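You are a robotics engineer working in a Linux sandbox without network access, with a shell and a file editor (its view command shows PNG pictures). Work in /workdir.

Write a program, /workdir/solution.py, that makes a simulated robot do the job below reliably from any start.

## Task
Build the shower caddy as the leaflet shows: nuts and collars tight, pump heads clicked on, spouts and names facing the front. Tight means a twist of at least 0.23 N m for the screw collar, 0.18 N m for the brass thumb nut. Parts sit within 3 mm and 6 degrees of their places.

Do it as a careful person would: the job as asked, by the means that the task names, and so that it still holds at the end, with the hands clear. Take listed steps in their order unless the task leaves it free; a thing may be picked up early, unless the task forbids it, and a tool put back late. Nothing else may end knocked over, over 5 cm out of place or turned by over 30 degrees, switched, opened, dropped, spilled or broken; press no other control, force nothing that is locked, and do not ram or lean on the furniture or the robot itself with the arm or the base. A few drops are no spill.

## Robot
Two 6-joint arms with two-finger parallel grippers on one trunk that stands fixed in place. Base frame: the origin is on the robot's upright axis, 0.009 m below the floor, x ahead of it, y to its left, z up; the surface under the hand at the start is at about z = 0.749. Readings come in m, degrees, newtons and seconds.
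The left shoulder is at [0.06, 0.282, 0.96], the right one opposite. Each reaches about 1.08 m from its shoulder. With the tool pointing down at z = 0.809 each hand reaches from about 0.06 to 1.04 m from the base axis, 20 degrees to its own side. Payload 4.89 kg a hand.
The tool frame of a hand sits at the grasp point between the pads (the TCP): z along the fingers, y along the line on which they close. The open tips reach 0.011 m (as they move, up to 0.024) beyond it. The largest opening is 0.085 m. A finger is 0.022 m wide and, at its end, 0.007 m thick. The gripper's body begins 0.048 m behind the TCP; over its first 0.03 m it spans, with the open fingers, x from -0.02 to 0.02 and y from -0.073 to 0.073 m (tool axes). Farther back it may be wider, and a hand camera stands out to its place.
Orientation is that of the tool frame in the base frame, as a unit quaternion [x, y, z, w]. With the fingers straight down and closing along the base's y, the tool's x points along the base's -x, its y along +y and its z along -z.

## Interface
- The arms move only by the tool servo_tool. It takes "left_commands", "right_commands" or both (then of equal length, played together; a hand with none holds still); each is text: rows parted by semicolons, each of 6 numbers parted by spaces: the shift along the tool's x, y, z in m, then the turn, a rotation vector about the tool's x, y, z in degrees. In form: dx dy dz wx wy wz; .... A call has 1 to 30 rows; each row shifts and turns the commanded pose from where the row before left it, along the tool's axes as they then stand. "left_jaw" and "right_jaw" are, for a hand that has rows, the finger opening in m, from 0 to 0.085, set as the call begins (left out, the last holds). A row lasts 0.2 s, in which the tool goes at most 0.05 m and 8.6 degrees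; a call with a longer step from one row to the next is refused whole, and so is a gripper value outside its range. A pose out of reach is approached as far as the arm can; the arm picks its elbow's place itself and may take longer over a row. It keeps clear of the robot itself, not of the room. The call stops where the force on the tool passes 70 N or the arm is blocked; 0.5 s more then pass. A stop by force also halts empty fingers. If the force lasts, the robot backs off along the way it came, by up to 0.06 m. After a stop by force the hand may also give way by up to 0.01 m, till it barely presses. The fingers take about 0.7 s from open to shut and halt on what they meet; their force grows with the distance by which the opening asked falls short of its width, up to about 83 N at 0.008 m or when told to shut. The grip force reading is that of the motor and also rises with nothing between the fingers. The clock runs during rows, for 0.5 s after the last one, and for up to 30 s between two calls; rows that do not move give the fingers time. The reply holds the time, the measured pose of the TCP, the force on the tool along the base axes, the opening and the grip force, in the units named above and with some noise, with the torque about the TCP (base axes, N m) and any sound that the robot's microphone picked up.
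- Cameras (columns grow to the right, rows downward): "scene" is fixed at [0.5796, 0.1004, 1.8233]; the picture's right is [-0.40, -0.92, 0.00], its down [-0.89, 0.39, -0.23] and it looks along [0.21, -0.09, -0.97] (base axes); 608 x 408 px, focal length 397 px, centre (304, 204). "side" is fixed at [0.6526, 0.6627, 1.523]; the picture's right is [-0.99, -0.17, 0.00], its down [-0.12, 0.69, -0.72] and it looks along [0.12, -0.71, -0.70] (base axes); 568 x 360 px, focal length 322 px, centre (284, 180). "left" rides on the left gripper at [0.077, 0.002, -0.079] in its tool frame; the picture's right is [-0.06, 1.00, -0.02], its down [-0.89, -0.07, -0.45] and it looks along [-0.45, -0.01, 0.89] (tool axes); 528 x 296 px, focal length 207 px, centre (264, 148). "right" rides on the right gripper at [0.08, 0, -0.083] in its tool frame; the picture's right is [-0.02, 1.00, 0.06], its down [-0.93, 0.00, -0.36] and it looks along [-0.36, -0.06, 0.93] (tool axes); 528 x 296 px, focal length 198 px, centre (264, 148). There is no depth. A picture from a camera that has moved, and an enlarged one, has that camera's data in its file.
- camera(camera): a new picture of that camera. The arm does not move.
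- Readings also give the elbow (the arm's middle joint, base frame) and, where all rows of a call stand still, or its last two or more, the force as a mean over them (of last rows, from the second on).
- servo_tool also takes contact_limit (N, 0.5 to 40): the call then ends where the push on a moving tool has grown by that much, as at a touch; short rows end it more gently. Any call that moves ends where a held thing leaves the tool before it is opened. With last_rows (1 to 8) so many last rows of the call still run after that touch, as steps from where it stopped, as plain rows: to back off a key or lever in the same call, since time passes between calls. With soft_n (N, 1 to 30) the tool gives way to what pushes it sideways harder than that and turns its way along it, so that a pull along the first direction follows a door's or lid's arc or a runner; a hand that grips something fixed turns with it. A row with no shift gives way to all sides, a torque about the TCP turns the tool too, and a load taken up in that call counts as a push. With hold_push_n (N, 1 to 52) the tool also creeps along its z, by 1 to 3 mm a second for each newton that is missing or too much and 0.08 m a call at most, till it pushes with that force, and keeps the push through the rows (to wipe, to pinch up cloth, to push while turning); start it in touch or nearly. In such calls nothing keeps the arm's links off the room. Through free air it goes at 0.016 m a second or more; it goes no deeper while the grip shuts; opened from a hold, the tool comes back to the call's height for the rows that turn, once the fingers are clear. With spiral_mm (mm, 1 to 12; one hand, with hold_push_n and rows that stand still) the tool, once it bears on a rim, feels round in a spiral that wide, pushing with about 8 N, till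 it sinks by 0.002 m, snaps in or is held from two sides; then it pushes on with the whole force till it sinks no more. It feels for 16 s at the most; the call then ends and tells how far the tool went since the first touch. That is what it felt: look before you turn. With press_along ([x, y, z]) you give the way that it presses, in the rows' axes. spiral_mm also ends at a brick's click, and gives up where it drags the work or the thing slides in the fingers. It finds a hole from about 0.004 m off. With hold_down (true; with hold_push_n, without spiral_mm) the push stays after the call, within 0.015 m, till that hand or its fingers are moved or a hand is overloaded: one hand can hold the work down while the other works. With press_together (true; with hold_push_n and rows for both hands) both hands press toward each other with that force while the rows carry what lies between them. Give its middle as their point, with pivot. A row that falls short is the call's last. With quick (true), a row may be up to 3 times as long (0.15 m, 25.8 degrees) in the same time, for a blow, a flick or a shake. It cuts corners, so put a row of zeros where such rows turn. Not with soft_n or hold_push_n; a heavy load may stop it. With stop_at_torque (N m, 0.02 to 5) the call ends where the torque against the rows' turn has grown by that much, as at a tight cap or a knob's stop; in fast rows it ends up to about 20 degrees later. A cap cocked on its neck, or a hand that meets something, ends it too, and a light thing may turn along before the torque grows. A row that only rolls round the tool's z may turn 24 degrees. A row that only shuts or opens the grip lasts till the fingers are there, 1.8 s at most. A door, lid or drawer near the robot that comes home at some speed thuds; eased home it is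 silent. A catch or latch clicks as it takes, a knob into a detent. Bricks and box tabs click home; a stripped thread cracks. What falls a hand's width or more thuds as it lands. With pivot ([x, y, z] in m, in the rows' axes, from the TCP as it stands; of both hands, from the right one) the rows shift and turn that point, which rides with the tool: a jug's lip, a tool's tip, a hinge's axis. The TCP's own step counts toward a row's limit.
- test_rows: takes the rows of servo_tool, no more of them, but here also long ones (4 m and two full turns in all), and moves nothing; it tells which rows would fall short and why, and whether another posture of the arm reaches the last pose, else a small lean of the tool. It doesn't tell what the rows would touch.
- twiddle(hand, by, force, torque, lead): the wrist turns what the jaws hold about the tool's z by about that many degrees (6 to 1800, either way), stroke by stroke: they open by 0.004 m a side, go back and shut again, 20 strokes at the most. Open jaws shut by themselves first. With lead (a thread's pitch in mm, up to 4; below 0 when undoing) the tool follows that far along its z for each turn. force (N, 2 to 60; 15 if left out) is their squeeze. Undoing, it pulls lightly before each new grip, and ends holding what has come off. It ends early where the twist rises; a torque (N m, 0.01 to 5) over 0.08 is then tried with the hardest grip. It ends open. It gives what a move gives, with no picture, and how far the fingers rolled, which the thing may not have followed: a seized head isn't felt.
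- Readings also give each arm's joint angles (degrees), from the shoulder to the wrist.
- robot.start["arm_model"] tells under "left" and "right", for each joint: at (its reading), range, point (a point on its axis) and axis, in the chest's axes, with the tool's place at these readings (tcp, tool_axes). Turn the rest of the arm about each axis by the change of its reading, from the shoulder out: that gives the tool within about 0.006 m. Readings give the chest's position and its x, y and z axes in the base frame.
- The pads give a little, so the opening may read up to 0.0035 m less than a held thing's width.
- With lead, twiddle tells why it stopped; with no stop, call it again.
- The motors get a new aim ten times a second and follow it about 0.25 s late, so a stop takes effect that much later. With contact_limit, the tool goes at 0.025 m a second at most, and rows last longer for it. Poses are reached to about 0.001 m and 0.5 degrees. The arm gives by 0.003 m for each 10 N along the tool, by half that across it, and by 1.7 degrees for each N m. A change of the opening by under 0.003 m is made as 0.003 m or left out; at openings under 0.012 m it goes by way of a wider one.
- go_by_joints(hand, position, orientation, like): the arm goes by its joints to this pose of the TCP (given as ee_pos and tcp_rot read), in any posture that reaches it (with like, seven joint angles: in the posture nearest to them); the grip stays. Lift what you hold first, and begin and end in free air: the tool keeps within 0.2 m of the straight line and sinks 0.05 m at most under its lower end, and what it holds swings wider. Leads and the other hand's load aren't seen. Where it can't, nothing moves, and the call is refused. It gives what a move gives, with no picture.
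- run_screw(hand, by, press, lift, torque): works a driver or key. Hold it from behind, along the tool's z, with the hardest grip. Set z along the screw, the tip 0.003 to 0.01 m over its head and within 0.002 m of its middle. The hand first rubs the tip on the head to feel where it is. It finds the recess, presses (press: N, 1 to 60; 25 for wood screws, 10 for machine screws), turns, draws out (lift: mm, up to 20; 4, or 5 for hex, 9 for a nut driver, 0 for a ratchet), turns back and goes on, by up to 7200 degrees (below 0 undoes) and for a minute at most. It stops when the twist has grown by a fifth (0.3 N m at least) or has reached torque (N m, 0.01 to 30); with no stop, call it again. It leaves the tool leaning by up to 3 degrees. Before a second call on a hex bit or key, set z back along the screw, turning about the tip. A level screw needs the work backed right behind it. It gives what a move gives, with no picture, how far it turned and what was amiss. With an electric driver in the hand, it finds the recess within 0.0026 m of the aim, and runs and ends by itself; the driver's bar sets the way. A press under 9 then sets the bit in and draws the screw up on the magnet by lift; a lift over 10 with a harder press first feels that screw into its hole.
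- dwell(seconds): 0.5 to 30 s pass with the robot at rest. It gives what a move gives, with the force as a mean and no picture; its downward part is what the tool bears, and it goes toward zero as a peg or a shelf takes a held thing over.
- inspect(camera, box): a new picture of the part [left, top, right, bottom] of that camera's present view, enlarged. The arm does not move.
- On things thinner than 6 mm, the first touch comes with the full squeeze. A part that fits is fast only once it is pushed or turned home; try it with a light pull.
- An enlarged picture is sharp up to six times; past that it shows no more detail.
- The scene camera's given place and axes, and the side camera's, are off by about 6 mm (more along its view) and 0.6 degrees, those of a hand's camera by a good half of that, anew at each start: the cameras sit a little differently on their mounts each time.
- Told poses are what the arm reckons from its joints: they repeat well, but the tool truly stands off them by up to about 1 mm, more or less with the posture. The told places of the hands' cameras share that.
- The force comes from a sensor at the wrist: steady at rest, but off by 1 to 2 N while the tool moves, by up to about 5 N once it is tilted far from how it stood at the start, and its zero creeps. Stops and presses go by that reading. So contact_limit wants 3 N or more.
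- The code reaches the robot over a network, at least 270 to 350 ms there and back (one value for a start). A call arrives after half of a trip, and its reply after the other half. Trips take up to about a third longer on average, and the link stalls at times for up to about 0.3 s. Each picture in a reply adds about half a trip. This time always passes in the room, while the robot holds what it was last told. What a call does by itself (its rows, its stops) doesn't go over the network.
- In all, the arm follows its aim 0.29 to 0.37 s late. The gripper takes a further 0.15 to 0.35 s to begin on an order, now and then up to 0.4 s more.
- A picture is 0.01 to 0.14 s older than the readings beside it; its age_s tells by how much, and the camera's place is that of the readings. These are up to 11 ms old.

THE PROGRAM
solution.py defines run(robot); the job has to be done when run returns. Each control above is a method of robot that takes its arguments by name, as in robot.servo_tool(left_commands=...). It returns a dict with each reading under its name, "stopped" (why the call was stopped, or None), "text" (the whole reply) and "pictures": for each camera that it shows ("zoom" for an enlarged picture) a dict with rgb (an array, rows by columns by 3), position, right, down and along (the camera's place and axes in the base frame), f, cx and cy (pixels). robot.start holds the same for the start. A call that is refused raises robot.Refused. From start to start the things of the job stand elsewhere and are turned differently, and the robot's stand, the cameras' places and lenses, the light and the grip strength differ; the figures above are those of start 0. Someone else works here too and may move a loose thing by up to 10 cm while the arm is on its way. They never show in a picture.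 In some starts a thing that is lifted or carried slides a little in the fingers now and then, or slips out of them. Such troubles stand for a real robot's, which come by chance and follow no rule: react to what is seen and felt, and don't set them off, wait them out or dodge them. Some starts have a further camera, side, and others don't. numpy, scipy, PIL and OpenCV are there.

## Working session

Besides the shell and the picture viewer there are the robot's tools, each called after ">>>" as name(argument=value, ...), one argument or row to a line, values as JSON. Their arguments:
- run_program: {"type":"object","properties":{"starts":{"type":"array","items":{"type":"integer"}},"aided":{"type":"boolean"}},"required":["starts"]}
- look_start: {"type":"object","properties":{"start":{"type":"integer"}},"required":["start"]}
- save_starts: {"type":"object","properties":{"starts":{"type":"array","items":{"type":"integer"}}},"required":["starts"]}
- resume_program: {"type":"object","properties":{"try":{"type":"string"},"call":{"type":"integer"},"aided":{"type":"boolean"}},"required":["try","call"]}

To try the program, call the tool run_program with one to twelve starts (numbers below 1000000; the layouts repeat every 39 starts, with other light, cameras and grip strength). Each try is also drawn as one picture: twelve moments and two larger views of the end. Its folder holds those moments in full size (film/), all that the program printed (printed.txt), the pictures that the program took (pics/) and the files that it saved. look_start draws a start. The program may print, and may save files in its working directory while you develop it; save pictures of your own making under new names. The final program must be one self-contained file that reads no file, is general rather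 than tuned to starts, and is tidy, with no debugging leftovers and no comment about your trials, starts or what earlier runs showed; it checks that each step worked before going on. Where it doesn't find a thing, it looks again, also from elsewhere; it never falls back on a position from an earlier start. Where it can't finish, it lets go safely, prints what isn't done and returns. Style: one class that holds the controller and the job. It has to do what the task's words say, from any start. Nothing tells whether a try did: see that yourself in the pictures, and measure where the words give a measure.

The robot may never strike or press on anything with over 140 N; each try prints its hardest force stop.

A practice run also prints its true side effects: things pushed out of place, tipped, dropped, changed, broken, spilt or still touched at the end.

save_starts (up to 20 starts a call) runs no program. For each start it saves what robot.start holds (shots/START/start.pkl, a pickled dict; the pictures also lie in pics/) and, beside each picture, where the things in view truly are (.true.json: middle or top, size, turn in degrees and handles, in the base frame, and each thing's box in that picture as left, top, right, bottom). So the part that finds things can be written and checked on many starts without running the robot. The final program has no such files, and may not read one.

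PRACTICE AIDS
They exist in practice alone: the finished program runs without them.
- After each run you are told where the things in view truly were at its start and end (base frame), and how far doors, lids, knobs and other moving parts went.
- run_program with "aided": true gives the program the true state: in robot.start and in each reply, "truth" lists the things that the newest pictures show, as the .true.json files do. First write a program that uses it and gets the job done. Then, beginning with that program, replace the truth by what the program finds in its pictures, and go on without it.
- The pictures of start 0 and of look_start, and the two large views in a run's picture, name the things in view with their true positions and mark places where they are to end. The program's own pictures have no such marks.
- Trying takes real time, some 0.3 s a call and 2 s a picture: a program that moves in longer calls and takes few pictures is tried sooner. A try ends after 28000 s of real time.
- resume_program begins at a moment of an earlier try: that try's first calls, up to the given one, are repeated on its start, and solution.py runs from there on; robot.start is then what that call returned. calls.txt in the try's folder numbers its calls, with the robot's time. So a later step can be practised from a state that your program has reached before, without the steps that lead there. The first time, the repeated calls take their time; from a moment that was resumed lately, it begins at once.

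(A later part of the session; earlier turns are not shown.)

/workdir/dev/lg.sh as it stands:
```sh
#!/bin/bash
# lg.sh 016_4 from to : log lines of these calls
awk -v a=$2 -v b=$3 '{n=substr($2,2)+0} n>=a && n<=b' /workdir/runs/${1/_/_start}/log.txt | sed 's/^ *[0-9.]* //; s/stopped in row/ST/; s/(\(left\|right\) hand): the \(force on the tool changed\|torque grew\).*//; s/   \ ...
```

```bash
cd /workdir; sed -n 1,135p src/e_look.py; sed -n 248,412p src/e_look.py; sed -n 486,540p src/e_look.py
```

```text
# ---------------------------------------------------------------- the job

class CaddyBuilder:
    """Finds the kit, brings the base within reach and puts the parts on in the leaflet's order."""

    APPROACH, RELEASE = 14, 8
    TRIES = 6
    COLOURS = ("green", "orange", "pink")
    MOVABLE = ("tray", "bottle", "nut", "collar", "head")
    PARK = ((420, 600, 1100), 0, 0)
    LOOKOUTS = (((660, 170, 1080), 0, -8), ((780, 480, 1050), -50, -5), ((520, 520, 1100), -15, 0))

    def __init__(self, robot):
        self.robot = robot
        self.reading, self.tools = None, {}
        self.note(robot.start)
        self.lens = {camera: robot.start["pictures"][camera] for camera in ("scene", *HANDS)}
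        self.mount = {hand: inverse(self.tool(hand)) @ camera_pose(self.lens[hand]) for hand in HANDS}
        self.fix = {camera: np.eye(4) for camera in self.lens}
        self.cast, self.wood = {}, None
        self.scale = 1.0
        self.table = 740.0
        self.floor = np.full(MAP_SIZE, self.table, np.float32)
        self.things = []
        self.base = None
        self.held = None
        self.lost = []
        self.strength = 7.0
        self.grasps = {}
        self.steps = leaflet(self.COLOURS)

    # ------------------------------------------------------------ readings and pictures

    def note(self, reply):
        self.reading = reply
        for hand in HANDS:
            turn = np.degrees(Rotation.from_quat(reply[f"{hand}_tcp_rot"]).as_rotvec())
            self.tools[hand] = frame(1000 * np.array(reply[f"{hand}_ee_pos"]), turn)

    def tool(self, hand):
        return self.tools[hand]

    def gap(self, hand):
        return 1000 * self.reading[f"{hand}_finger_gap"]

    def force(self, hand):
        return np.array(self.reading[f"{hand}_contact_force"])

    def twist(self, hand):
        return self.reading[f"{hand}_wrist_torque"][2]

    def enlarge(self, camera, box):
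        return self.robot.inspect(camera=camera, box=[int(edge) for edge in box])["pictures"]["zoom"]

    def develop(self, camera, picture):
        """Makes a view with the camera's true place, the fingers before it and the camera's colour cast taken out."""
        view = new_view(camera, picture)
        view.pose = view.told @ self.fix[camera]
        if camera in HANDS:
            view.tool = view.told @ inverse(self.mount[camera])
            view.blockers = [(finger_shape(self.gap(camera)), view.tool)]
        if camera not in self.cast:
            pixels = project(view, np.mgrid[680:1050:8, -450:450:8, :1].reshape(3, -1).T + self.table * Z)
            tones = sample(view.tone, pixels[within(view, pixels)])
            blue = np.median(tones[tones[:, 0] < np.percentile(tones[:, 0], 30) + 0.08], axis=0)
            grey = commonest(tones[tones[:, 2] > blue[2], :2], blue[:2] + (0.39, 0))
            self.cast[camera] = Record(grey=np.float32((*grey, blue[2])), blue=blue[:2] - grey)
            if camera == "scene":
                self.wood = commonest(tones[:, :2] - grey, (0.54, 0.08))
        view.tone, view.blue, view.wood = view.tone - self.cast[camera].grey, self.cast[camera].blue, self.wood
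        table = length(view.tone[::3, ::3, :2] - view.blue) < 0.06
        if table.mean() > 0.03:
            view.tone[..., 2] -= np.median(view.tone[::3, ::3, 2][table])
        return view

    def overview(self, camera):
        """All that a camera sees, twice enlarged."""
        high, wide = np.array(self.lens[camera]["rgb"].shape[:2]) // 2
        tiles = [[self.enlarge(camera, (x, y, x + wide, y + high)) for x in (0, wide)] for y in (0, high)]
        whole = np.vstack([np.hstack([tile["rgb"] for tile in row]) for row in tiles])
        return camera, dict(tiles[0][0], rgb=whole)

    def close_up(self, hand, points, margin):
        """A hand camera's picture, enlarged as far as it still shows the points with a margin."""
        lens = self.lens[hand]
        local = apply(inverse(self.tool(hand) @ self.mount[hand] @ self.fix[hand]), points)
        depth = np.maximum(local[:, 2:], 40)
        size = np.array(lens["rgb"].shape[1::-1])
        low = np.maximum((lens["f"] * (local[:, :2] - margin) / depth).min(0) + size / 2, 0)
        high = np.minimum((lens["f"] * (local[:, :2] + margin) / depth).max(0) + size / 2, size)
        half = np.floor(size / 2 * np.clip(((high - low) / size).max(), 1 / 6, 1))
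        middle = np.clip(np.round((low + high) / 2), half, size - half)
        view = self.develop(hand, self.enlarge(hand, (*(middle - half), *(middle + half))))
        self.tools[hand] = view.tool
        return view

    def survey(self):
        """Overviews by both hands from the lookouts, after one by the scene camera with the arms clear."""
        pictures = []
        for lookout in self.LOOKOUTS:
            self.station_both(*lookout)
            pictures += [self.overview(hand) for hand in HANDS]
        self.station_both(*self.PARK)
        return [self.develop(*picture) for picture in [self.overview("scene"), *pictures]]

    # ------------------------------------------------------------ finding things

    def new_thing(self, name, colour=None):
        shape = np.array(SHAPES[name], float) * np.r_[[self.scale] * 8, 1]
        corners = np.vstack(hulls(shape))
        middle = (corners.min(0) + corners.max(0)) / 2 * (1, 1, 0.1 if name == "base" else 1)
        return Record(name=name, kind=KINDS[name], colour=colour or KINDS[name].colour, shape=shape,
                      hulls=hulls(shape), corners=corners, middle=middle, pose=None, seat=None, fast=False,
                      checked=False, astray=False, slack=self.APPROACH,
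                      radius=length((corners - middle) * (1, 1, 0.3)).max())

    def resting(self, thing, astray=False):
        """The ways in which a thing may rest on the table, with its middle over the origin."""
        poses = [frame((self.table + level * self.scale) * Z) for level in thing.kind.stands[:1 + astray]]
        for turn in thing.kind.lies if astray else ():
            lowest = apply(frame(turn=turn), thing.corners)[:, 2].min()
            poses.append(frame((self.table - lowest) * Z, turn))
        return [moved(pose, -apply(pose, thing.middle) * (1, 1, 0)) for pose in poses]

    def others(self, *but):
        return [thing for thing in self.things if not any(thing is other for other in but)]

    def explained(self, view, colour):
        """The pixels of the fingers and of the known things that show in a colour."""
        alike = ("brass", "orange") if colour == "brass" else (colour,)
        known = [outline for thing in self.things if thing.colour in alike
                 for outline in silhouette(view, thing, thing.pose)]
        known += [project(view, apply(place, hull)) for shape, place in view.blockers for hull in hulls(shape)]
                return

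    def screens(self, thing, pose, near=170):
        """The shapes and poses of what stands near enough to hide the thing."""
        slot = [(np.array(block(60, 18, 0, 8 * self.scale) + hollow(60, 2.6, 1, 8)), pose)]
        around = [(other.shape, other.pose) for other in self.others(thing, self.held and self.held.thing)
                  if length((other.pose - pose)[:2, 3]) < near + other.radius]
        return around + slot * self.racked(thing, pose)

    def racked(self, thing, pose):
        """Whether this is a name plate that stands in its wooden rack."""
        return bool(thing.name == "name" and not thing.seat and pose[2, 2] > 0.9 and 3 < pose[2, 3] - self.table < 9)

    def fit(self, views, thing, reach):
        """Measures a thing that should be within reach of where it is thought to be."""
        depth = 0.25 if len(views) < 2 else 0.6 if thing.name == "tray" and not thing.astray else 2
        freedom = (depth, self.screens(thing, thing.pose))
        clear, pose = self.settle(views, thing, thing.pose, reach, 4, *freedom)
        if clear < 0.6:
            wider = self.settle(views, thing, thing.pose, 22, 16, *freedom)
            clear, pose = wider if wider[0] > max(clear + 0.12, 0.5) else (clear, pose)
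        if clear < 0.35:
            if not thing.seat and thing is not self.base:
                self.lose(thing, thing.pose)
            raise RuntimeError(f"the {thing.name} is not where it should be")
        self.correct(thing, pose)
        if len(views) > 1 and thing.kind.stands == (0,) and not thing.seat and not thing.astray:
            self.level(thing)

    def level(self, thing):
        """Brings the table, and what lies loose on it, nearer to the height at which a thing is seen to stand."""
        shift = 0.3 * np.clip(thing.pose[2, 3] - self.table, -3, 3)
        self.table += shift
        self.floor += shift
        for other in self.others(thing, self.base):
            other.pose = moved(other.pose, shift * Z * (not other.seat))

    def lose(self, thing, pose):
        """Forgets a thing, but for where it last was."""
        if thing is self.base:
            thing.pose = frame((*pose[:2, 3], self.table), heading(pose) * Z)
        else:
            self.things = self.others(thing)
            self.lost = [*self.lost[-2:], Record(name=thing.name, pose=thing.pose, spot=(*pose[:2, 3], self.table))]

    def correct(self, thing, pose):
        """Notes a thing's pose. With the base or the lock plate on it, the whole caddy shifts and turns."""
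        if thing is self.base or thing is self.landmark():
            was = thing.pose
            shift, turn = (pose - was)[:3, 3] * (1, 1, 0), wrap(heading(pose) - heading(was)) * Z
            for other in self.things:
                if other.seat or other is self.base:
                    other.pose = moved(other.pose, shift, turn, was[:3, 3])
        thing.pose = pose

    def landmark(self):
        """The part by which the caddy is best seen from above."""
        return next((plate for plate in self.known("plate") if plate.seat), self.base)

    def find_caddy(self, views, pivot):
        """Measures the caddy, which may have been shifted or have turned about the pivot."""
        landmark, fits = self.landmark(), []
        for swing, reach in ((0, 4), (50, 14), (30, 110)):
            poses = moved(landmark.pose, turn=np.outer(np.arange(-swing, swing + 1, 2), Z), pivot=pivot)
            fits.append(self.settle(views, landmark, sweep(views[0], landmark, poses, reach)[1], 8, 2))
        clear, pose = max(fits, key=lambda fit: fit[0])
        if clear < 0.3:
            raise RuntimeError("the caddy is not to be seen")
        self.correct(landmark, pose)

    def look_from(self, hand, poses, points, margin):
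        """Close-ups of the points from each pose, the last one first. The hand stands at the first pose."""
        views = [self.close_up(hand, points, margin)]
        for pose in poses[1:]:
            self.steer(hand, pose)
            views.insert(0, self.close_up(hand, points, margin))
        return views

    def peer_at(self, thing, pose, height, turns=(0, -60, 60)):
        """Close-ups of where a thing would be in this pose, from where least of it is hidden."""
        middle, choices = apply(pose, thing.middle), []
        for hand in HANDS:
            clearance = self.clearance(hand, 85, 12)
            for turn, (tilt, rise) in itertools.product(turns, ((10, 0), (35, 0), (25, 90))):
                aim = frame(middle, turn * Z) @ about(Y, 10 - tilt) @ frame((height + rise + thing.radius) * Z)
                home = reachable(hand, aim @ about(Y, -10) @ DOWN)
                home = reachable(hand, moved(home, max(20 - clearance(home), 0) * Z))
                effort = length((home - aim)[:3, 3]) + rise + tilt + abs(turn) / 2 - np.sign(middle[1]) * HANDS[hand]
                if clearance(home) > 10 and abs(posture(hand, home).spin) < FULL_SPIN - 10:
                    choices.append((self.outlook(hand, home, 85, thing, pose) / (150 + effort), hand, home))
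        if not choices:
            raise RuntimeError(f"no hand can look at the {thing.name}")
        _, hand, home = max(choices, key=lambda choice: choice[0])
        poses = self.vantages(hand, home, 85, thing, pose)
        self.travel(hand, poses[0], 85)
        return self.look_from(hand, poses, apply(pose, thing.corners), 22)

    def locate(self, hand, thing, reach):
        """Measures a thing from where the hand is and from beside that. Returns the first picture."""
        poses = self.vantages(hand, self.tool(hand), self.gap(hand), thing, thing.pose)[::-1]
        views = self.look_from(hand, poses, self.visible(thing), reach + 3)[::-1]
        self.fit(views, thing, reach)
        return views[0]

    def visible(self, thing):
        """The corners of a thing, less those that are sunk in a bottle or a rack."""
        low = 95 * self.scale if thing.name == "pump" and thing.pose[2, 2] > 0.9 else 0
        return apply(thing.pose, thing.corners[thing.corners[:, 2] >= low])

    def lettered(self, view, thing):
        """A name plate's pose, turned so that the lettering is on its front and, if that is in view, upright."""
        facing = np.sign(apply(inverse(thing.pose), view.pose[:3, 3])[1])
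        face = np.mgrid[-21:21:0.25, :1, 10.5:22:0.5].T[:, 0] + 2 * facing * Y
        tones = np.log(sample(view.light, project(view, apply(thing.pose, self.scale * face))).sum(-1) + 0.003)
        strokes = abs(ndimage.gaussian_filter(tones, (2, 1)) - ndimage.gaussian_filter(tones, (2, 10))).mean(1)
        in_view = strokes.max() > 0.06
        pose = thing.pose @ about(Z, 180 * (in_view == (facing > 0)))
        if in_view and face[strokes.argmax(), 0, 2] < 13.5:
            return moved(pose, turn=180 * pose[:3, 1], pivot=apply(pose, thing.middle))
        return pose

    def read_name(self, thing):
        """Looks at a name plate's face and turns its pose so that the lettering is on its front."""
        along = thing.pose[:2, 0] * np.sign(thing.pose[1, 0])
        views = self.peer_at(thing, thing.pose, 45, [np.degrees(np.arctan2(-along[0], along[1]))])
        self.fit(views, thing, 14)
        thing.pose, thing.checked = self.lettered(views[0], thing), True

    def map_floor(self, views):
        """Maps the table top, with the stands on it as low humps and the leaflet as a high one."""
        ground = np.dstack([np.moveaxis(np.indices(MAP_SIZE), 0, -1) * CELL + MAP_CORNER, np.full(MAP_SIZE, self.table)])
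        bare = np.zeros(MAP_SIZE, np.uint8)
        for view in views:
            pixels = project(view, ground)
            bare |= sample(shade(view, "table"), pixels, cv2.INTER_NEAREST) & within(view, pixels)
        patches, _ = ndimage.label(narrowed(bare, 6))
        top = cv2.findNonZero((patches == 1 + np.bincount(patches.ravel())[1:].argmax()).astype(np.uint8))
        top = widened(fill(np.zeros(MAP_SIZE, np.uint8), [top[:, 0]], 1), 3)
        loose = fill(np.zeros(MAP_SIZE, np.uint8), [ground_plan(apply(thing.pose, thing.corners)) for thing in self.things
                                                    if thing.name not in ("plate", "name")], 1)
        unexplained = top & (1 - bare) & (1 - widened(loose, 8))
        self.floor = np.where(top, self.table, self.table - 50).astype(np.float32)
        self.floor[widened(narrowed(unexplained, 3), 3) > 0] = self.table + 11 * self.scale
        self.floor[widened(narrowed(unexplained, 48), 68) & unexplained > 0] = self.table + 300

    def taken(self, thing, pose):
        """Whether a known thing, its through holes included, already fills the place."""
        core = apply(pose, thing.middle + 0.7 * (thing.corners - thing.middle))
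        solids = [(other.shape[(other.shape[:, 8] > 0) | (other.shape[:, 4] > 0)], inverse(other.pose))
                  for other in self.others(thing) if other.name not in ("rack", "base")]
        return any(np.mean(distance(shape, apply(back, core)) < 1) > 0.15 for shape, back in solids)

    def missing(self):
        """New things for all of the kit that is not known, in groups that may be mistaken for each other."""
        groups = [[(name, None, 1)] for name in ("base", "plate", "tray", "rack")]
        groups += [[(name, colour, 1)] for name in ("bottle", "name") for colour in self.COLOURS]
        groups += [[("pump", None, 3)], [("head", None, 3), ("collar", None, 3)], [("nut", None, 2)]]
        groups = [[self.new_thing(name, colour) for name, colour, count in group
                   for _ in range(count - len(self.known(name, colour)))] for group in groups]
        return [group for group in groups if group]

    def known(self, name, colour=None):
        return [thing for thing in self.things if thing.name == name and colour in (None, thing.colour)]

    def aim_at_fingers(self, hand, views):
            view.pose = view.told @ self.fix[view.camera]

    def first_look(self):
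        views = self.survey()
        for hand in HANDS:
            self.aim_at_fingers(hand, [view for view in views if view.camera == hand])
        self.gauge(views)
        self.calibrate(views, self.things)
        for name in ("plate", "tray"):
            self.spot(views, [self.new_thing(name)])
        self.calibrate(views, self.things)
        for group in self.missing():
            if group[0].name in ("rack", "bottle"):
                self.spot(views, group)
        self.map_floor(views)
        for group in self.missing():
            self.spot(views, group)
        self.calibrate(views, [thing for thing in self.things if thing.name in ("base", "plate", "collar", "nut")])
        self.map_floor(views)
        if self.missing():
            self.review()

    def review(self):
        """Looks the table over again: forgets what is not where it was, and finds what is missing."""
        views = self.survey()
        self.find_caddy(views, self.base.pose[:3, 3])
        for thing in self.others(self.base):
            if not thing.seat:
                clear, _ = refine(views, thing, thing.pose, (2, 2, 0.3, 0.1, 0.1, 2),
                                  others=self.screens(thing, thing.pose))
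                if clear < 0.4:
                    self.lose(thing, thing.pose)
        for group in self.missing():
            for thing in group:
                thing.astray = thing.name != "rack"
            self.spot(views, group)

    def examine(self, thing, rough, wanted):
        """Looks from near at what may be a stray thing. Returns which of the wanted it is, if any, and how it lies."""
        views, kinds = self.peer_at(thing, rough, 60), {other.name: other for other in wanted}
        searched = [self.unexplained(view, thing.colour) for view in views]
        clear, pose = self.settle(searched, thing, rough, depth=3, others=self.screens(thing, rough))
        fits = [Record(clear=clear + 0.02, name=thing.name, pose=pose),
                *self.sightings(searched[0], searched, list(kinds.values()), [(apply(rough, thing.middle), 40)])]
        for fit in sorted(fits, key=lambda fit: -fit.clear):
            thing = kinds[fit.name]
            if (fit.clear > 0.45 and self.plausible(views, thing, fit.pose, 0.4)
                    and weakest(views, thing, fit.pose, self.screens(thing, fit.pose)) > 0.2):
                return thing, fit
        return None, None
```

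```bash
cd /workdir; cat dev/ld.py; cat dev/t17.py; cat dev/mk.sh; grep -n "def resumed" -A25 dev/harness.py; tail -30 dev/harness.py
```

```text
import os; os.environ['OMP_NUM_THREADS']=os.environ['OPENBLAS_NUM_THREADS']='1'
import json,glob,sys,re,pickle,time
sys.path.insert(0,'/workdir/dev')
_src=''.join(open(f).read() for f in sorted(glob.glob('/workdir/src/*.py'))); open('/tmp/all.py','w').write(_src); exec(compile(_src,'/tmp/all.py','exec')); cv2.setNumThreads(0)
from truth import truth,start
from mont import mont
np.set_printoptions(precision=2,suppress=True,linewidth=170)
def pic(f):
    j=json.load(open(f[:-3]+'json')); j['rgb']=cv2.imread(f)[...,::-1].copy(); return j
def stitched(fs):
    p=[pic(f) for f in fs]; a=[q['rgb'] for q in p]
    return dict(p[0],rgb=np.vstack([np.hstack(a[:2]),np.hstack(a[2:])]))
def toolpose(r,h): return frame(1000*np.array(r[h+'_ee_pos']),Rotation.from_quat(r[h+'_tcp_rot']).as_rotvec(degrees=True))
def mount(i,h): s=start(i); return inverse(toolpose(s,h))@camera_pose(s['pictures'][h])
def survey_pics(i):
    fs=sorted(glob.glob(f'/workdir/runs/012_start{i}/pics/*zoom.png'))
    return [(c,stitched(fs[4*k:4*k+4])) for k,c in enumerate(['left','right']*3+['scene'])]
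def show(v,sets,k=1.,gam=.42):
    im=cv2.resize((255*v.light[...,::-1]**gam).clip(0,255).astype('u1'),None,fx=k,fy=k,interpolation=cv2.INTER_CUBIC)
    for P,c in zip(sets,itertools.cycle([(0,0,255),(0,255,0),(255,0,255),(0,255,255)])):
        for u in project(v,P):
            if abs(u).max()<3000: cv2.circle(im,tuple(np.round(((u+.5)*k-.5)*16).astype(int)),10,c,-1,cv2.LINE_AA,4)
    return im
def rundir(r): return '/workdir/runs/'+r.replace('_','_start',1)
def zooms(r):
    d=rundir(r); ns=[int(l.split()[0]) for l in open(d+'/calls.txt') if 'inspect' in l]
    return dict(zip(ns,sorted(glob.glob(d+'/pics/*zoom.png'),key=lambda f:int(f.split('/')[-1].split('_')[0]))))
def state(r,tag):
    c=CaddyBuilder(Record(start=start(int(r.split('_')[1])%39))); d=rundir(r); c.floor=pickle.load(open(d+'/ov/first.pkl','rb'))['floor']
    vars(c).update(pickle.load(open(d+'/ov/%s.pkl'%('%04d'%tag if isinstance(tag,int) else tag),'rb')))
    if not isinstance(c.lost,list): c.lost=[] if c.lost is None else [Record(name='',spot=c.lost)]
    for t in c.things: vars(t).update({k:v for k,v in vars(c.new_thing(t.name,t.colour)).items() if k not in ('pose','seat','checked','fast','astray') or not hasattr(t,k)})
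    if not isinstance(c.cast['scene'],Record):
        f=d+'/ov/cast.pkl'
        if not os.path.exists(f): c.cast={}; first_views(r,c); pickle.dump((c.cast,c.wood),open(f,'wb'))
        c.cast,c.wood=pickle.load(open(f,'rb'))
    return c
def moment(r,n):
    """builder state and view of close-up call n"""
    c=state(r,n); p=pic(zooms(r)[n]); h=min(HANDS,key=lambda h:length(c.tool(h)[:3,3]-camera_pose(p)[:3,3]))
    return c,c.develop(h,p)
def events(r,pat): return [(int(m[0]),m[1]) for m in re.findall(r'#(\d+) (%s.*)'%pat,open(rundir(r)+'/log.txt').read())]
def over(v,items,k=1.5,txt=''):
    im=show(v,[apply(P,seen_edges(v,t.shape,P,v.blockers+o,5)[:,:3]) for t,P,o in items],k); cv2.putText(im,txt,(4,20),0,.7,(0,255,255),2); return im
def first_views(r,c):
    fs=list(zooms(r).values())[:28]; ps=[(cam,stitched(fs[4*k:4*k+4])) for k,cam in enumerate(['left','right']*3+['scene'])]
    return [c.develop(*p) for p in ps[-1:]+ps[:-1]]
def review_views(r,n):
    """state before the review that began after call n, and its survey"""
    c=state(r,'pre%04d'%n); z=zooms(r); fs=[z[k] for k in sorted(z) if k>n][:28]
    for h in HANDS: c.reading[h+'_finger_gap']=.085
    ps=[(cam,stitched(fs[4*k:4*k+4])) for k,cam in enumerate(['left','right']*3+['scene'])]
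    return c,[c.develop(*p) for p in ps[-1:]+ps[:-1]]
def crop(v,point,half,items=(),out=330,txt=''):
    u=project(v,np.array(point,float)); h=half/pixel_size(v,np.array(point,float)); k=out/2/h
    M=np.array([[k,0,out/2-k*u[0]],[0,k,out/2-k*u[1]]]); im=cv2.warpAffine((255*v.light[...,::-1]**.45).clip(0,255).astype('u1'),M,(out,out),flags=cv2.INTER_CUBIC)
    for (t,P),col in zip(items,itertools.cycle([(0,0,255),(0,200,0),(255,0,255)])):
        for q in project(v,apply(P,seen_edges(v,t.shape,P,v.blockers,4/k*1.2)[:,:3]))@M[:,:2].T+M[:,2]: cv2.circle(im,tuple(np.round(q*16).astype(int)),8,col,-1,cv2.LINE_AA,4)
    cv2.putText(im,txt,(4,16),0,.5,(0,255,255),1); return im
from sim import *
c,vs=review_views('030_34',128)
c=state('030_34','look0164'); t=c.known('plate')[0]
ims=[crop(v,t.pose[:3,3],190,[(t,t.pose)],480) for v in vs[:3]]
h=relief(c.floor,c.others(t))-c.table; i,j=cells(t.pose[:3,3]); im=cv2.applyColorMap(np.uint8(np.clip(h*8+40,0,255)),cv2.COLORMAP_JET)
for p in apply(t.pose,underside(t.shape[:1])): a,b=cells(p); im[a,b]=255
ims.append(cv2.resize(im[i-120:i+120,j-120:j+120][::-1,::-1],(480,480),interpolation=cv2.INTER_NEAREST))
cv2.imwrite('/workdir/view/a.png',np.hstack(ims))
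#!/bin/bash
# dev build: solution.py = src + harness (+ optional extra line)
cd /workdir; cat src/*.py dev/harness.py > solution.py; echo "$1" >> solution.py; python3 -m py_compile solution.py
97:def resumed(robot, run, tag):
98-    """builder with the pickled state of an earlier run"""
99-    d = '/workdir/runs/' + run.replace('_', '_start') + '/ov/'; r = _R(robot); now = robot.start
100-    r.start = _p.load(open('/workdir/shots/%d/start.pkl' % (int(run.split('_')[1]) % 39), 'rb')); c = _S.c = CaddyBuilder(r)
101-    vars(c).update(_p.load(open(d + 'first.pkl', 'rb'))); vars(c).update(_p.load(open(d + ('%04d' % tag if isinstance(tag, int) else tag) + '.pkl', 'rb'))); c.note(now); _S.k = 0
102-    for t in c.things: vars(t).update({k: v for k, v in vars(c.new_thing(t.name, t.colour)).items() if k not in ('pose', 'seat', 'checked', 'fast', 'astray') or not hasattr(t, k)})
103-    _dump(c, 'first'); return c
        s.lead(hand, way[k:k + 4] or way[-1:], jaw=s.gap(hand) + 9); s.dropped()
    _travel(s, hand, goal, jaw)
CaddyBuilder.travel = _tr
_wrap('stopover', None, lambda s, m, r, *a: r and _say('STOP', _P(r[0])))
_wrap('lettered', None, lambda s, m, r, v, t: _say('NAME', t.colour, turn_between(t.pose, r)))
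_wrap('twist', None, lambda s, m, r, h: _S.tw.append(r)); _S.tw = []
_wrap('tighten', lambda s, *a: _S.tw.clear(), lambda s, m, r, h, *a: _say('TIGHT', r, 'grip %.0f' % s.reading[h + '_gripper_force'], *_S.tw))
_wrap('find_caddy', lambda s, *a: s.base.pose, lambda s, m, r, *a: _say('FOLLOW', (s.base.pose - m)[:3, 3], turn_between(m, s.base.pose)))
CaddyBuilder.TRIES = 4
for _n in ('take', 'insert', 'screw', 'click_on', 'bring_base', 'put_down', 'build'): _wrap(_n)
def run(robot):
    c = _S.c = CaddyBuilder(_R(robot))
    if 'STEPS' in globals(): c.steps = [c.steps[i] for i in STEPS]
    if globals().get('LAX'):
        CaddyBuilder.screw = lambda s, t: setattr(t, 'fast', True); ps = c.persist
        def lax(s, a, *k):
            r = ps(a, *k)
            if k and not r: _say('!!! GAVE UP', k[0].name); k[0].done = True; c.persist(c.free_hands); [setattr(x, 'done', True) for x in c.steps if k[0].name in ('bottle', 'pump') and x.name in ('pump', 'collar', 'head') and x.place[0] == k[0].place[0]]; return True
            return r
        CaddyBuilder.persist = lax
    try: c.build()
    except Exception: print('\n'.join(l[:110] for l in _tb.format_exc().split('\n') if '^^' not in l and '~~' not in l)[-700:]); return
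    _say('END real %.0f cpu %.0f' % (_t.time() - _S.t0, _t.process_time())); _dump(c, 'end')
def resumed(robot, run, tag):
    """builder with the pickled state of an earlier run"""
    d = '/workdir/runs/' + run.replace('_', '_start') + '/ov/'; r = _R(robot); now = robot.start
    r.start = _p.load(open('/workdir/shots/%d/start.pkl' % (int(run.split('_')[1]) % 39), 'rb')); c = _S.c = CaddyBuilder(r)
    vars(c).update(_p.load(open(d + 'first.pkl', 'rb'))); vars(c).update(_p.load(open(d + ('%04d' % tag if isinstance(tag, int) else tag) + '.pkl', 'rb'))); c.note(now); _S.k = 0
    for t in c.things: vars(t).update({k: v for k, v in vars(c.new_thing(t.name, t.colour)).items() if k not in ('pose', 'seat', 'checked', 'fast', 'astray') or not hasattr(t, k)})
    _dump(c, 'first'); return c
```

```bash
cd /workdir; cat src/b_parts.py; sed -n 50,118p src/d_plan.py; cat dev/sim.py | head -40; grep -n "#16[0-9]" runs/030_start34/log.txt | cut -c1-200
```

```text
# ---------------------------------------------------------------- the kit, at its nominal size

COLUMNS = (-70, 0, 70)
POSTS = (-126, 126)
ROW, TRAY_ROW, NAME_ROW = 28, -25.1, -58.1

SHAPES = {
    "base": block(142, 66, 0, 6)
    + block(103.35, 21.3, 6, 12, y=TRAY_ROW) + hollow(101.2, 19.15, 6, 12, y=TRAY_ROW)
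    + sum((block(27.35, 27.35, 6, 18, x, ROW) + hollow(24.95, 24.95, 6, 18, x, ROW)
           + block(29.2, 5.2, 6, 14, x, NAME_ROW) + hollow(26.9, 2.95, 6, 14, x, NAME_ROW) for x in COLUMNS), [])
    + sum((turned([(6, 7), (106, 7), (106, 3), (130, 3)], x, ROW) for x in POSTS), []),
    "tray": block(100, 18, 0, 18, r=6) + hollow(98, 16, 2, 18, r=4),
    "bottle": turned([(0, 6.6), (2, 8.6), (89.6, 8.6), (93.9, 7.5), (97.1, 4.4), (98.2, 0.1)], a=15.5, b=15.5)
    + turned([(98.2, 12), (121.6, 12), (122.6, 11)]) + bore(8.5, 60, 122.6),
    "plate": block(138, 21, 0, 6) + sum((bore(13.35, 0, 6, x) for x in COLUMNS), [])
    + sum((bore(3.42, 0, 6, x) for x in POSTS), []),
    "nut": turned([(0, 7), (5, 7), (5, 11.7), (6, 12.7), (14, 12.7), (15, 11.7)]) + bore(3.2, 0, 15),
    "pump": turned([(0, 2.5), (65, 2.5), (77, 7.5), (101.5, 7.5), (101.5, 10), (103.5, 10), (103.5, 11.6),
                    (105.5, 11.6), (105.5, 6.5), (121, 6.5), (123, 5), (123, 3.5), (139, 3.5), (140, 2.5)]),
    "collar": turned([(0, 15), (1, 16), (14.6, 16), (15.6, 15)]) + bore(7.2, 12, 15.6)
    + turned([(0, 13), (12, 13)], sign=-2),
    "head": turned([(0, 10.5), (9, 10.5), (17, 11.6), (19.5, 10.9)]) + block(3.7, 17.5, 13, 17.6, y=-25.7),
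    "name": block(26, 2, 0, 28),
    "caddy": block(142, 66, 0, 34) + block(96, 26, 34, 176, y=ROW) + block(139, 13, 34, 130, y=ROW),
    "groove": block(70, 18, -6, 8) + hollow(70, 2.8, 0.01, 8),
    "rack": block(90, 18, 101, 111) + block(5, 18, 8, 101, x=85) + block(5, 18, 8, 101, x=-85)
    + block(90, 28, 0, 8),
}


def grip(point, closing, width, room, cost=0, flip=0, roll=0):
    """A pinch at a point, along each closing direction, that may reach `room` past it.

    With flip 180 it comes from below; with roll 90 it closes on the thing's top and bottom.
    """
    return Record(point=np.array(point, float), closing=np.atleast_1d(closing), width=width, room=room,
                  cost=cost, flip=flip, roll=roll)


def sideways(point, closing, width, room, roll=0):
    """The same pinch from either side, for a thing that has fallen over."""
    return [grip(point, closing, width, room, 40, flip, roll) for flip in (90, -90)]


def kind(colour, sides, grips=(), force=60, entry=0, seated=5, play=0.55, doubt=(1.5, 1.5, 0), push=4, stands=(0,),
         lies=()):
    """What is known of a kind of part.

    sides: in how many turns it looks the same; entry: how far above its seat it meets its guide; seated: below what
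    height it is in; play: its clearance there; doubt: by how many times the play its aim may be off along x and y and,
    at its ends, by a turn; stands: heights at which it may stand at first; lies: turns into which it may fall.
    """
    return Record(colour=colour, sides=sides, grips=grips, force=force, entry=entry, seated=seated, play=play,
                  doubt=np.array(doubt), push=push, stands=stands, lies=lies)


ROUND = 36
ANY, LEVEL = range(0, 180, 10), (-20, 0, 20)
KINDS = {
    "base": kind("light", 1, [grip((0, -1.45, 9.5), 90, 9, 2.7)]
                 + [grip((x, ROW, 95), range(0, 180, 20), 14, 12) for x in POSTS], force=200, entry=40),
    "caddy": kind("light", 1),
    "plate": kind("light", 2, [grip((x, 0, 3.5), 90, 42, 2.8, abs(x) / 6) for x in (0, -35, 35, -70, 70)],
                  entry=24, doubt=(1.5, 1.5, 1), stands=(12, 0)),
    "tray": kind("light", 2, [grip((x, 0, 16), 90, 36, 3.2, abs(x) / 6) for x in (0, -40, 40)]
                 + [grip((0, 0, 12), 90, 36, 8, 15)],
                 force=28, entry=6, seated=2.8, play=0.8, doubt=(1.8, 1.3, 1)),
    "rack": kind("wood", 2),
    "groove": kind("wood", 2),
    "bottle": kind(None, 4, [grip((0, 0, z), flats, 24, 9, 2 * (z - 113) + cost) for z in (113, 118)
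                             for flats, cost in (((0, 90), 0), ((30, 60, 120, 150), 6))]
                   + sideways((0, 0, 70), (0, 90), 48.2, 10),
                   force=45, entry=12, play=0.8, doubt=(1.5, 1.5, 1), lies=(90 * X,)),
    "pump": kind("light", ROUND, [grip((0, 0, 114), ANY, 13, 7), grip((0, 0, 132), ANY, 7, 7, 25)]
                 + sideways((0, 0, 35), LEVEL, 5, 4) + sideways((0, 0, 84), LEVEL, 15, 6)
                 + sideways((0, 0, 118), LEVEL, 13, 6),
                 entry=104, play=1.5, push=10, stands=(10,), lies=(85 * X,)),
    "name": kind(None, 1, [grip((0, 0, 22), 0, 52, 6), grip((0, 0, 25), 0, 52, 4, 5)]
                 + [grip((x, 0, 22), 90, 4, 7, 25 + abs(x)) for x in (0, -15, 15)]
                 + [hold for z in (5, 14, 23) for hold in sideways((0, 0, z), 0, 52, 1.3)]
                 + [hold for x in (-15, 0, 15) for hold in sideways((x, 0, 14), 0, 28, 1.3, roll=90)],
                 force=35, entry=8, seated=3.5, play=0.8, doubt=(0.8, 2.2, 0.5), stands=(6, 0), lies=(90 * X, -90 * X)),
    "head": kind("dark", 1, [grip((0, 0, 12), (-11.25, 11.25), 24, 8)]
                 + [grip((0, -15.8, 15.5), 90, 54.8, 3.5 + 4 * (not flip), 20, flip=flip) for flip in (0, 180)]
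                 + sideways((0, -15.8, 15.5), 90, 54.8, 4),
                 entry=4, seated=2.8, lies=(180 * Y, 21 * X, 90 * Y, -90 * Y)),
    "collar": kind("dark", ROUND, [grip((0, 0, 8), ANY, 31.6, 6.5, flip=flip) for flip in (0, 180)]
                   + sideways((0, 0, 8), LEVEL, 31.6, 8),
                   entry=38, lies=(180 * X, 90 * X)),
    "nut": kind("brass", ROUND, [grip((0, 0, 10), ANY, 24.8, 8.3), grip((0, 0, 10), ANY, 24.8, 4, flip=180)]
                + sideways((0, 0, 10), LEVEL, 24.8, 8),
                entry=12, lies=(180 * X, 90 * X, 46 * X)),
}
POINT = Record(name="point", kind=kind(None, 1, [grip((0, 0, 0), ANY, 0, 0.01)]), shape=np.array(block(1, 1, -1, 0)))


def leaflet(colours):
    """The steps in their order. place: where in the base's frame the part is let go; host: what guides it there;
    sink: how far it is then screwed or pressed down."""
    def step(name, place, host, colour=None, sink=0, pitch=0, torque=0):
        return Record(name=name, colour=colour, place=np.array(place, float), host=host, sink=sink, pitch=pitch,
                      torque=torque, done=False)

    return [step("tray", (0, TRAY_ROW, 6), "base"),
            *(step("bottle", (x, ROW, 6), "base", colour) for x, colour in zip(COLUMNS, colours)),
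            step("plate", (0, ROW, 106), "base"),
            *(step("nut", (x, ROW, 118), "plate", sink=6, pitch=1, torque=0.18) for x in POSTS),
            *(step("pump", (x, ROW, 25.5), "bottle") for x in COLUMNS),
            *(step("collar", (x, ROW, 127.6), "pump", sink=6, pitch=3, torque=0.23) for x in COLUMNS),
            *(step("head", (x, ROW, 162), "pump", sink=6.5) for x in COLUMNS),
            *(step("name", (x, NAME_ROW, 6), "base", colour) for x, colour in zip(COLUMNS, colours))]
    return (points[..., 2] - chart[cells(points)]).min(-1, initial=999)


def posture(hand, tools):
    """For tool poses: the arm's span, the last joint's angle, the way out from the shoulder, the arm's underside."""
    side = HANDS[hand]
    shoulder = np.array([60, 420 * side, 960])
    wrist = tools[..., :3, 3] - 242 * tools[..., :3, 2] - shoulder
    swing = np.arctan2(wrist[..., 1], wrist[..., 0]) + side * np.arcsin(134 / np.maximum(length(wrist[..., :2]), 134))
    outward = np.stack([np.cos(swing), np.sin(swing), 0 * swing], -1)
    across = np.cross(Z, outward)
    link = unit(np.cross(tools[..., :3, 2], across))
    forearm = wrist - 100 * link + 134 * side * across
    spin = np.degrees(np.arctan2((link * tools[..., :3, 1]).sum(-1), -(link * tools[..., :3, 0]).sum(-1)))
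    underside = [share * forearm - side * aside * across - 52 * Z
                 for share in (1.04, 1, 0.95, 0.89, 0.83, 0.77) for aside in range(-50, 180 if share > 0.9 else 50, 45)]
    return Record(span=length(forearm), spin=spin, outward=outward, underside=shoulder + np.stack(underside, -2))


def grasps(thing, scale):
    """All tool poses, in the thing's frame, that pinch it. Those of one family differ only by its symmetry."""
    found, outside = [], skin(thing.shape, 16)
    for hold in thing.kind.grips:
        closing, tilt = (grid.ravel() for grid in np.meshgrid(np.r_[hold.closing, hold.closing + 180], range(-50, 51, 5)))
        fingers = finger_shape(hold.width * scale + 2)
        sin, cos = abs(np.sin(np.radians(tilt))), np.cos(np.radians(tilt))
        aside = np.maximum(11 - hold.room * scale / (2 * sin + 1e-9), 0)
        depth = (hold.room * scale - (11 - aside) * sin) / cos
        on_pad = np.c_[-np.sign(tilt) * aside, 0 * tilt, tip(hold.width * scale) - depth]
        poses = (frame(hold.point * scale, hold.roll * Y) @ about(Z, closing - 90) @ about(Y, 180 + hold.flip + tilt)
                 @ frame(-on_pad))
        blinding = np.maximum(75 - distance(abs(thing.shape), apply(poses, CAMERA)), 0)
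        costs = hold.cost + 0.5 * abs(tilt) + 2 * blinding
        found += [Record(pose=pose, hold=hold, point=hold.point * scale, width=hold.width * scale, closing=turn,
                         tilt=slant, cost=cost,
                         family=(*np.round(back[:3, 3], 1), slant + hold.flip, turn % (360 // thing.kind.sides)))
                  for pose, back, turn, slant, cost in zip(poses, inverse(poses), closing, tilt, costs)
                  if distance(HAND_SHAPE, apply(back, outside)).min() > 6
                  and (hold.flip % 180 == 0 or distance(fingers, apply(back, outside)).min() > 0)]
    return found


def strain(hand, tools, opening, charts, lift):
    """A cost for each tool pose, for reach and for tight quarters; infinite where the hand cannot get there."""
    low, high = posture(hand, tools), posture(hand, moved(tools, lift * Z))
    span = np.maximum(low.span, high.span)
    cost = np.maximum(span - 770, 0) / 3 + (low.spin / 60) ** 2 + 60 * abs(tools[:, 2, 1])
    cost[(span > FULL_SPAN) | (span < 300) | (abs(low.spin) > FULL_SPIN) | (lean(tools) > FULL_LEAN)] = np.inf
    live = np.isfinite(cost)
    fingers = apply(tools[live], skin(finger_shape(opening), 6))
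    body = np.concatenate([apply(tools[live], HAND_SKIN), low.underside[live]], axis=1)
    for points, margin, room, price in ((fingers, 2, 0.3, np.inf), (fingers, 5, 0.3, 12), (fingers, 10, 0.3, 4),
                                        (body, 10, 6, np.inf), (body, 20, 16, 10)):
        cost[live] += np.where(headroom(charts[margin], points) < room, price, 0)
    return cost


def such(ways, test):
    """Those picks or places whose grasp passes a test."""
    return {key: (cost, grasp) for key, (cost, grasp) in ways.items() if test(grasp)}


def pair(picks, places):
    """The cheapest plan to take a thing by one of the picks and set it down by one of the places."""
    plans = [Record(cost=cost + places[key][0] + grasp.cost, hand=key[0], pick=grasp, place=places[key][1])
             for key, (cost, grasp) in picks.items() if key in places]
    return min(plans, key=lambda plan: plan.cost, default=None)


# kinematic dry run of the planner on a saved first look
from ld import *
import multiprocessing as mp
class Fake:
    class Refused(Exception): pass
    def __init__(s,c): s.c=c; s.t=0; s.out=[]
    def servo_tool(s,**k):
        c=s.c; r=dict(c.reading,stopped=None,text='snap')
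        for h in HANDS:
            if h+'_commands' not in k: continue
            rows=np.array([[float(x) for x in a.split()] for a in k[h+'_commands'].split(';')]); T=c.tool(h); q=3 if k.get('quick') else 1
            for a in rows:
                assert length(a[:3])<=.05*q and length(a[3:])<=max(8.6*q,24*(length(a[3:5])<1e-3)),(a,k.keys())
                T=T@frame(1000*a[:3],a[3:]); p=posture(h,T)
                if p.span>816 or abs(p.spin)>174: s.out.append('[span %.0f spin %.0f]'%(p.span,p.spin))
            r[h+'_ee_pos']=T[:3,3]/1000; r[h+'_tcp_rot']=Rotation.from_matrix(T[:3,:3]).as_quat()
            if h+'_jaw' in k: r[h+'_finger_gap']=k[h+'_jaw'] or .013
        s.t+=.85+.2*len(rows); return r
def load(f):
    c=CaddyBuilder(Record(start=start(0))); d=pickle.load(open(f,'rb'))
    for k in ('scale','table','floor','things','base'): setattr(c,k,d[k])
    for t in c.things: vars(t).update(vars(c.new_thing(t.name,t.colour)),pose=t.pose)
    return c
def stub(c,o):
    import ld; ld.refine=lambda v,t,p,*a,**k:(1,p); rng=np.random.default_rng(int(c.table*100))
    c.find_caddy=c.fit=c.check_grip=c.confirm=c.watch=lambda *a,**k:None
    c.close_up=lambda h,*a:Record(blockers=[],tool=c.tool(h),pose=c.tool(h)@c.mount[h],f=200,centre=np.array([264,148]),size=np.array([528,296]))
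    def rn(t):
        t.checked=True
        if rng.random()<.5: t.pose=t.pose@about(Z,180); return True
    c.read_name=rn; tk=c.take
    def take(t,p):
        j=c.jaws; c.jaws=lambda h,w:j(h,p.pick.width); tk(t,p); c.jaws=j; c.strength=7; o.append('%s:%s%d(%.0f)'%(t.name[:3],p.hand[0],p.pick.tilt,p.cost))
    c.take=take
    def screw(t):
        h,g,arc=c.stroke_plan(t); o.append('~%s%d/%d'%(h[0],g.tilt,10*len(arc)-10)); c.fasten(t)
    c.screw=screw
def dry(f):
    c=load(f); R=c.robot=Fake(c); o=R.out; t0=time.process_time(); c.station_both(*c.PARK); stub(c,o)
    b=lambda:'(%.0f,%.0f,%.0f)'%(*c.base.pose[:2,3],heading(c.base.pose))
124: 279.9 #160 FOLLOW [1.6 0.4 0. ] [-0.  0. -0.]
125: 299.9 #161   . r 22 right=0.085 [755.3 -85.1 931.7] F [-0.2  0.1 -0.1] T -0.05 -0.02 -0.02 gap 84.7 0 e74 s17
126: 302.4 #163   . r 4 [755.1 -24.9 930.2] F [ 1.  -0.2 -0.2] T 0.01 0.13 -0.01 gap 84.7 0 e68 s20
127: 302.4 #164 EXAM plate [755.2 -25.6 735.6] h76.3 t2.2 -> plate 0.79 [756.1 -26.5 736.6] h76.3 t9.2 [164, 162]
128: 302.4 #164 LOOK s=0.9447 z=735.9 missing []
129: 302.4 #164 == STEP plate None [  0.  28. 106.] real 346 cpu 53
130: 302.4 #164 !!! install RuntimeError('no hand can get at the plate')
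131: 308.1 #165   . r 1 right=0.085 [755.2 -25.1 930.4] F [ 0.5 -0.4 -0.2] T 0.04 0.07 0.0 gap 84.7 0 e68 s20
132: 309.7 #166   . r 3 [755.1 -25.1 960.1] F [ 0.2  0.4 -0.1] T -0.07 0.05 -0.04 gap 84.7 0 e65 s20
133: 314.1 #167   . l 16 left_=0.085 right=0.085 [ 661.6  171.3 1082.2] F [-0.4  0.5 -0.3] T -0.09 -0.05 0.02 gap 85.1 0 e67 s10
```

```bash
cd /workdir/dev; cat ed.py; grep -n "drag_clear\|snug" ../src/*.py | cut -c1-140; cat t16.py; sed -n 40,70p sim.py; cat rs.sh
```

```text
import glob
def sub(a,b):
    fs=[f for f in sorted(glob.glob('/workdir/src/*.py')) if a in open(f).read()]
    assert len(fs)==1 and open(fs[0]).read().count(a)==1,('matches',fs,a[:80])
    s=open(fs[0]).read(); open(fs[0],'w').write(s.replace(a,b))
def method(name,new):
    """replace a def (any indent) by new text; empty text deletes it"""
    import re
    hits=[]
    for f in sorted(glob.glob('/workdir/src/*.py')):
        s=open(f).read()
        for m in re.finditer(r'^( {0,4})def %s\(.*\n(?:\n*\1 .*\n)*'%name,s,re.M): hits.append((f,s,m))
    assert len(hits)==1,(name,len(hits))
    f,s,m=hits[0]; new=new.strip('\n')
    open(f,'w').write(s[:m.start()]+new+'\n'+s[m.end():] if new else s[:m.start()].rstrip('\n')+'\n'+s[m.end():])
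../src/f_move.py:203:    def drag_clear(self, thing):
../src/f_move.py:458:            snug = self.lead(hand, [self.tool(hand)] * 2 + list(stroke), jaw=grasp.width - squeeze,
../src/f_move.py:461:            if snug and span - swung() > 30:
../src/g_job.py:151:        if thing.name in ("tray", "plate") and self.drag_clear(thing):
from sim import *
c=load('looks/c19.pkl'); t=c.new_thing('name','green')
print(sorted({(int(g.tilt+g.hold.flip),int(g.hold.point[2]),round(float(unit(apply(g.pose,CAMERA))[2]),2)) for g in grasps(t,1) if g.hold.width==52 and -45<g.tilt+g.hold.flip<-10}))
for r,tag,nm in (('030_34','look0164','plate'),('025_48',sorted(glob.glob('/workdir/runs/025_start48/ov/look*'))[0].split('/')[-1][:-4],'tray')):
    c=state(r,tag); t=c.known(nm)[0]; R=c.robot=Fake(c); o=R.out; c.station_both(*c.PARK); stub(c,o); P=t.pose; t0=time.process_time()
    print(r,P[:3,3],P[:3,2],len(c.picks(t)),c.drag_clear(t),t.pose[:3,3],o,time.process_time()-t0)
c=state('028_19','end'); R=c.robot=Fake(c); o=R.out; stub(c,o)
for h in c.known('head'):
    pk=c.press; c.press=lambda hd:(print(hd,c.tool(hd)[:3,3]-h.pose[:3,3],lean(c.tool(hd))),True)[1]; c.click_on(h)
    b=lambda:'(%.0f,%.0f,%.0f)'%(*c.base.pose[:2,3],heading(c.base.pose))
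    hl=c.haul; c.haul=lambda g,p,l:(hl(g,p,l),o.append('HAUL%s^%.0f%s'%([int(q.pick.tilt) for q in p],l,b())))
    o.append(b())
    try: c.bring_base()
    except RuntimeError as e: o.append('!!'+str(e))
    o.append(b()); pickle.dump({k:getattr(c,k) for k in ('scale','table','floor','things','base')},open('/tmp/b%s.pkl'%re.findall(r'\d+',f)[-1],'wb'))
    for s in iter(c.next_step,None):
        try: c.install(s)
        except (RuntimeError,ValueError) as e: o.append('!!'+str(e)[:40]); s.done=True
    return '%s t%.0f cpu%.0f '%(re.findall(r'\d+',f)[-1],R.t,time.process_time()-t0)+' '.join(o)
if __name__=='__main__':
    for r in mp.Pool(2).imap(dry,sys.argv[1:]): print(r,flush=True)
#!/bin/bash
# rs.sh 024_20 [from to]: recovery summary
./lg.sh $1 ${2:-0} ${3:-9999} 200 | grep -E "DROP|EXAM|!!!|STOP" | grep -v "has slipped" | sed -E 's/\.[0-9]*([] ])/\1/g; s/RuntimeError//; s/EXAM (\w+) \[[^]]*\] \S+ \S+ -> ([a-z]+) 0/EX \2/' | cut -c1-90
```

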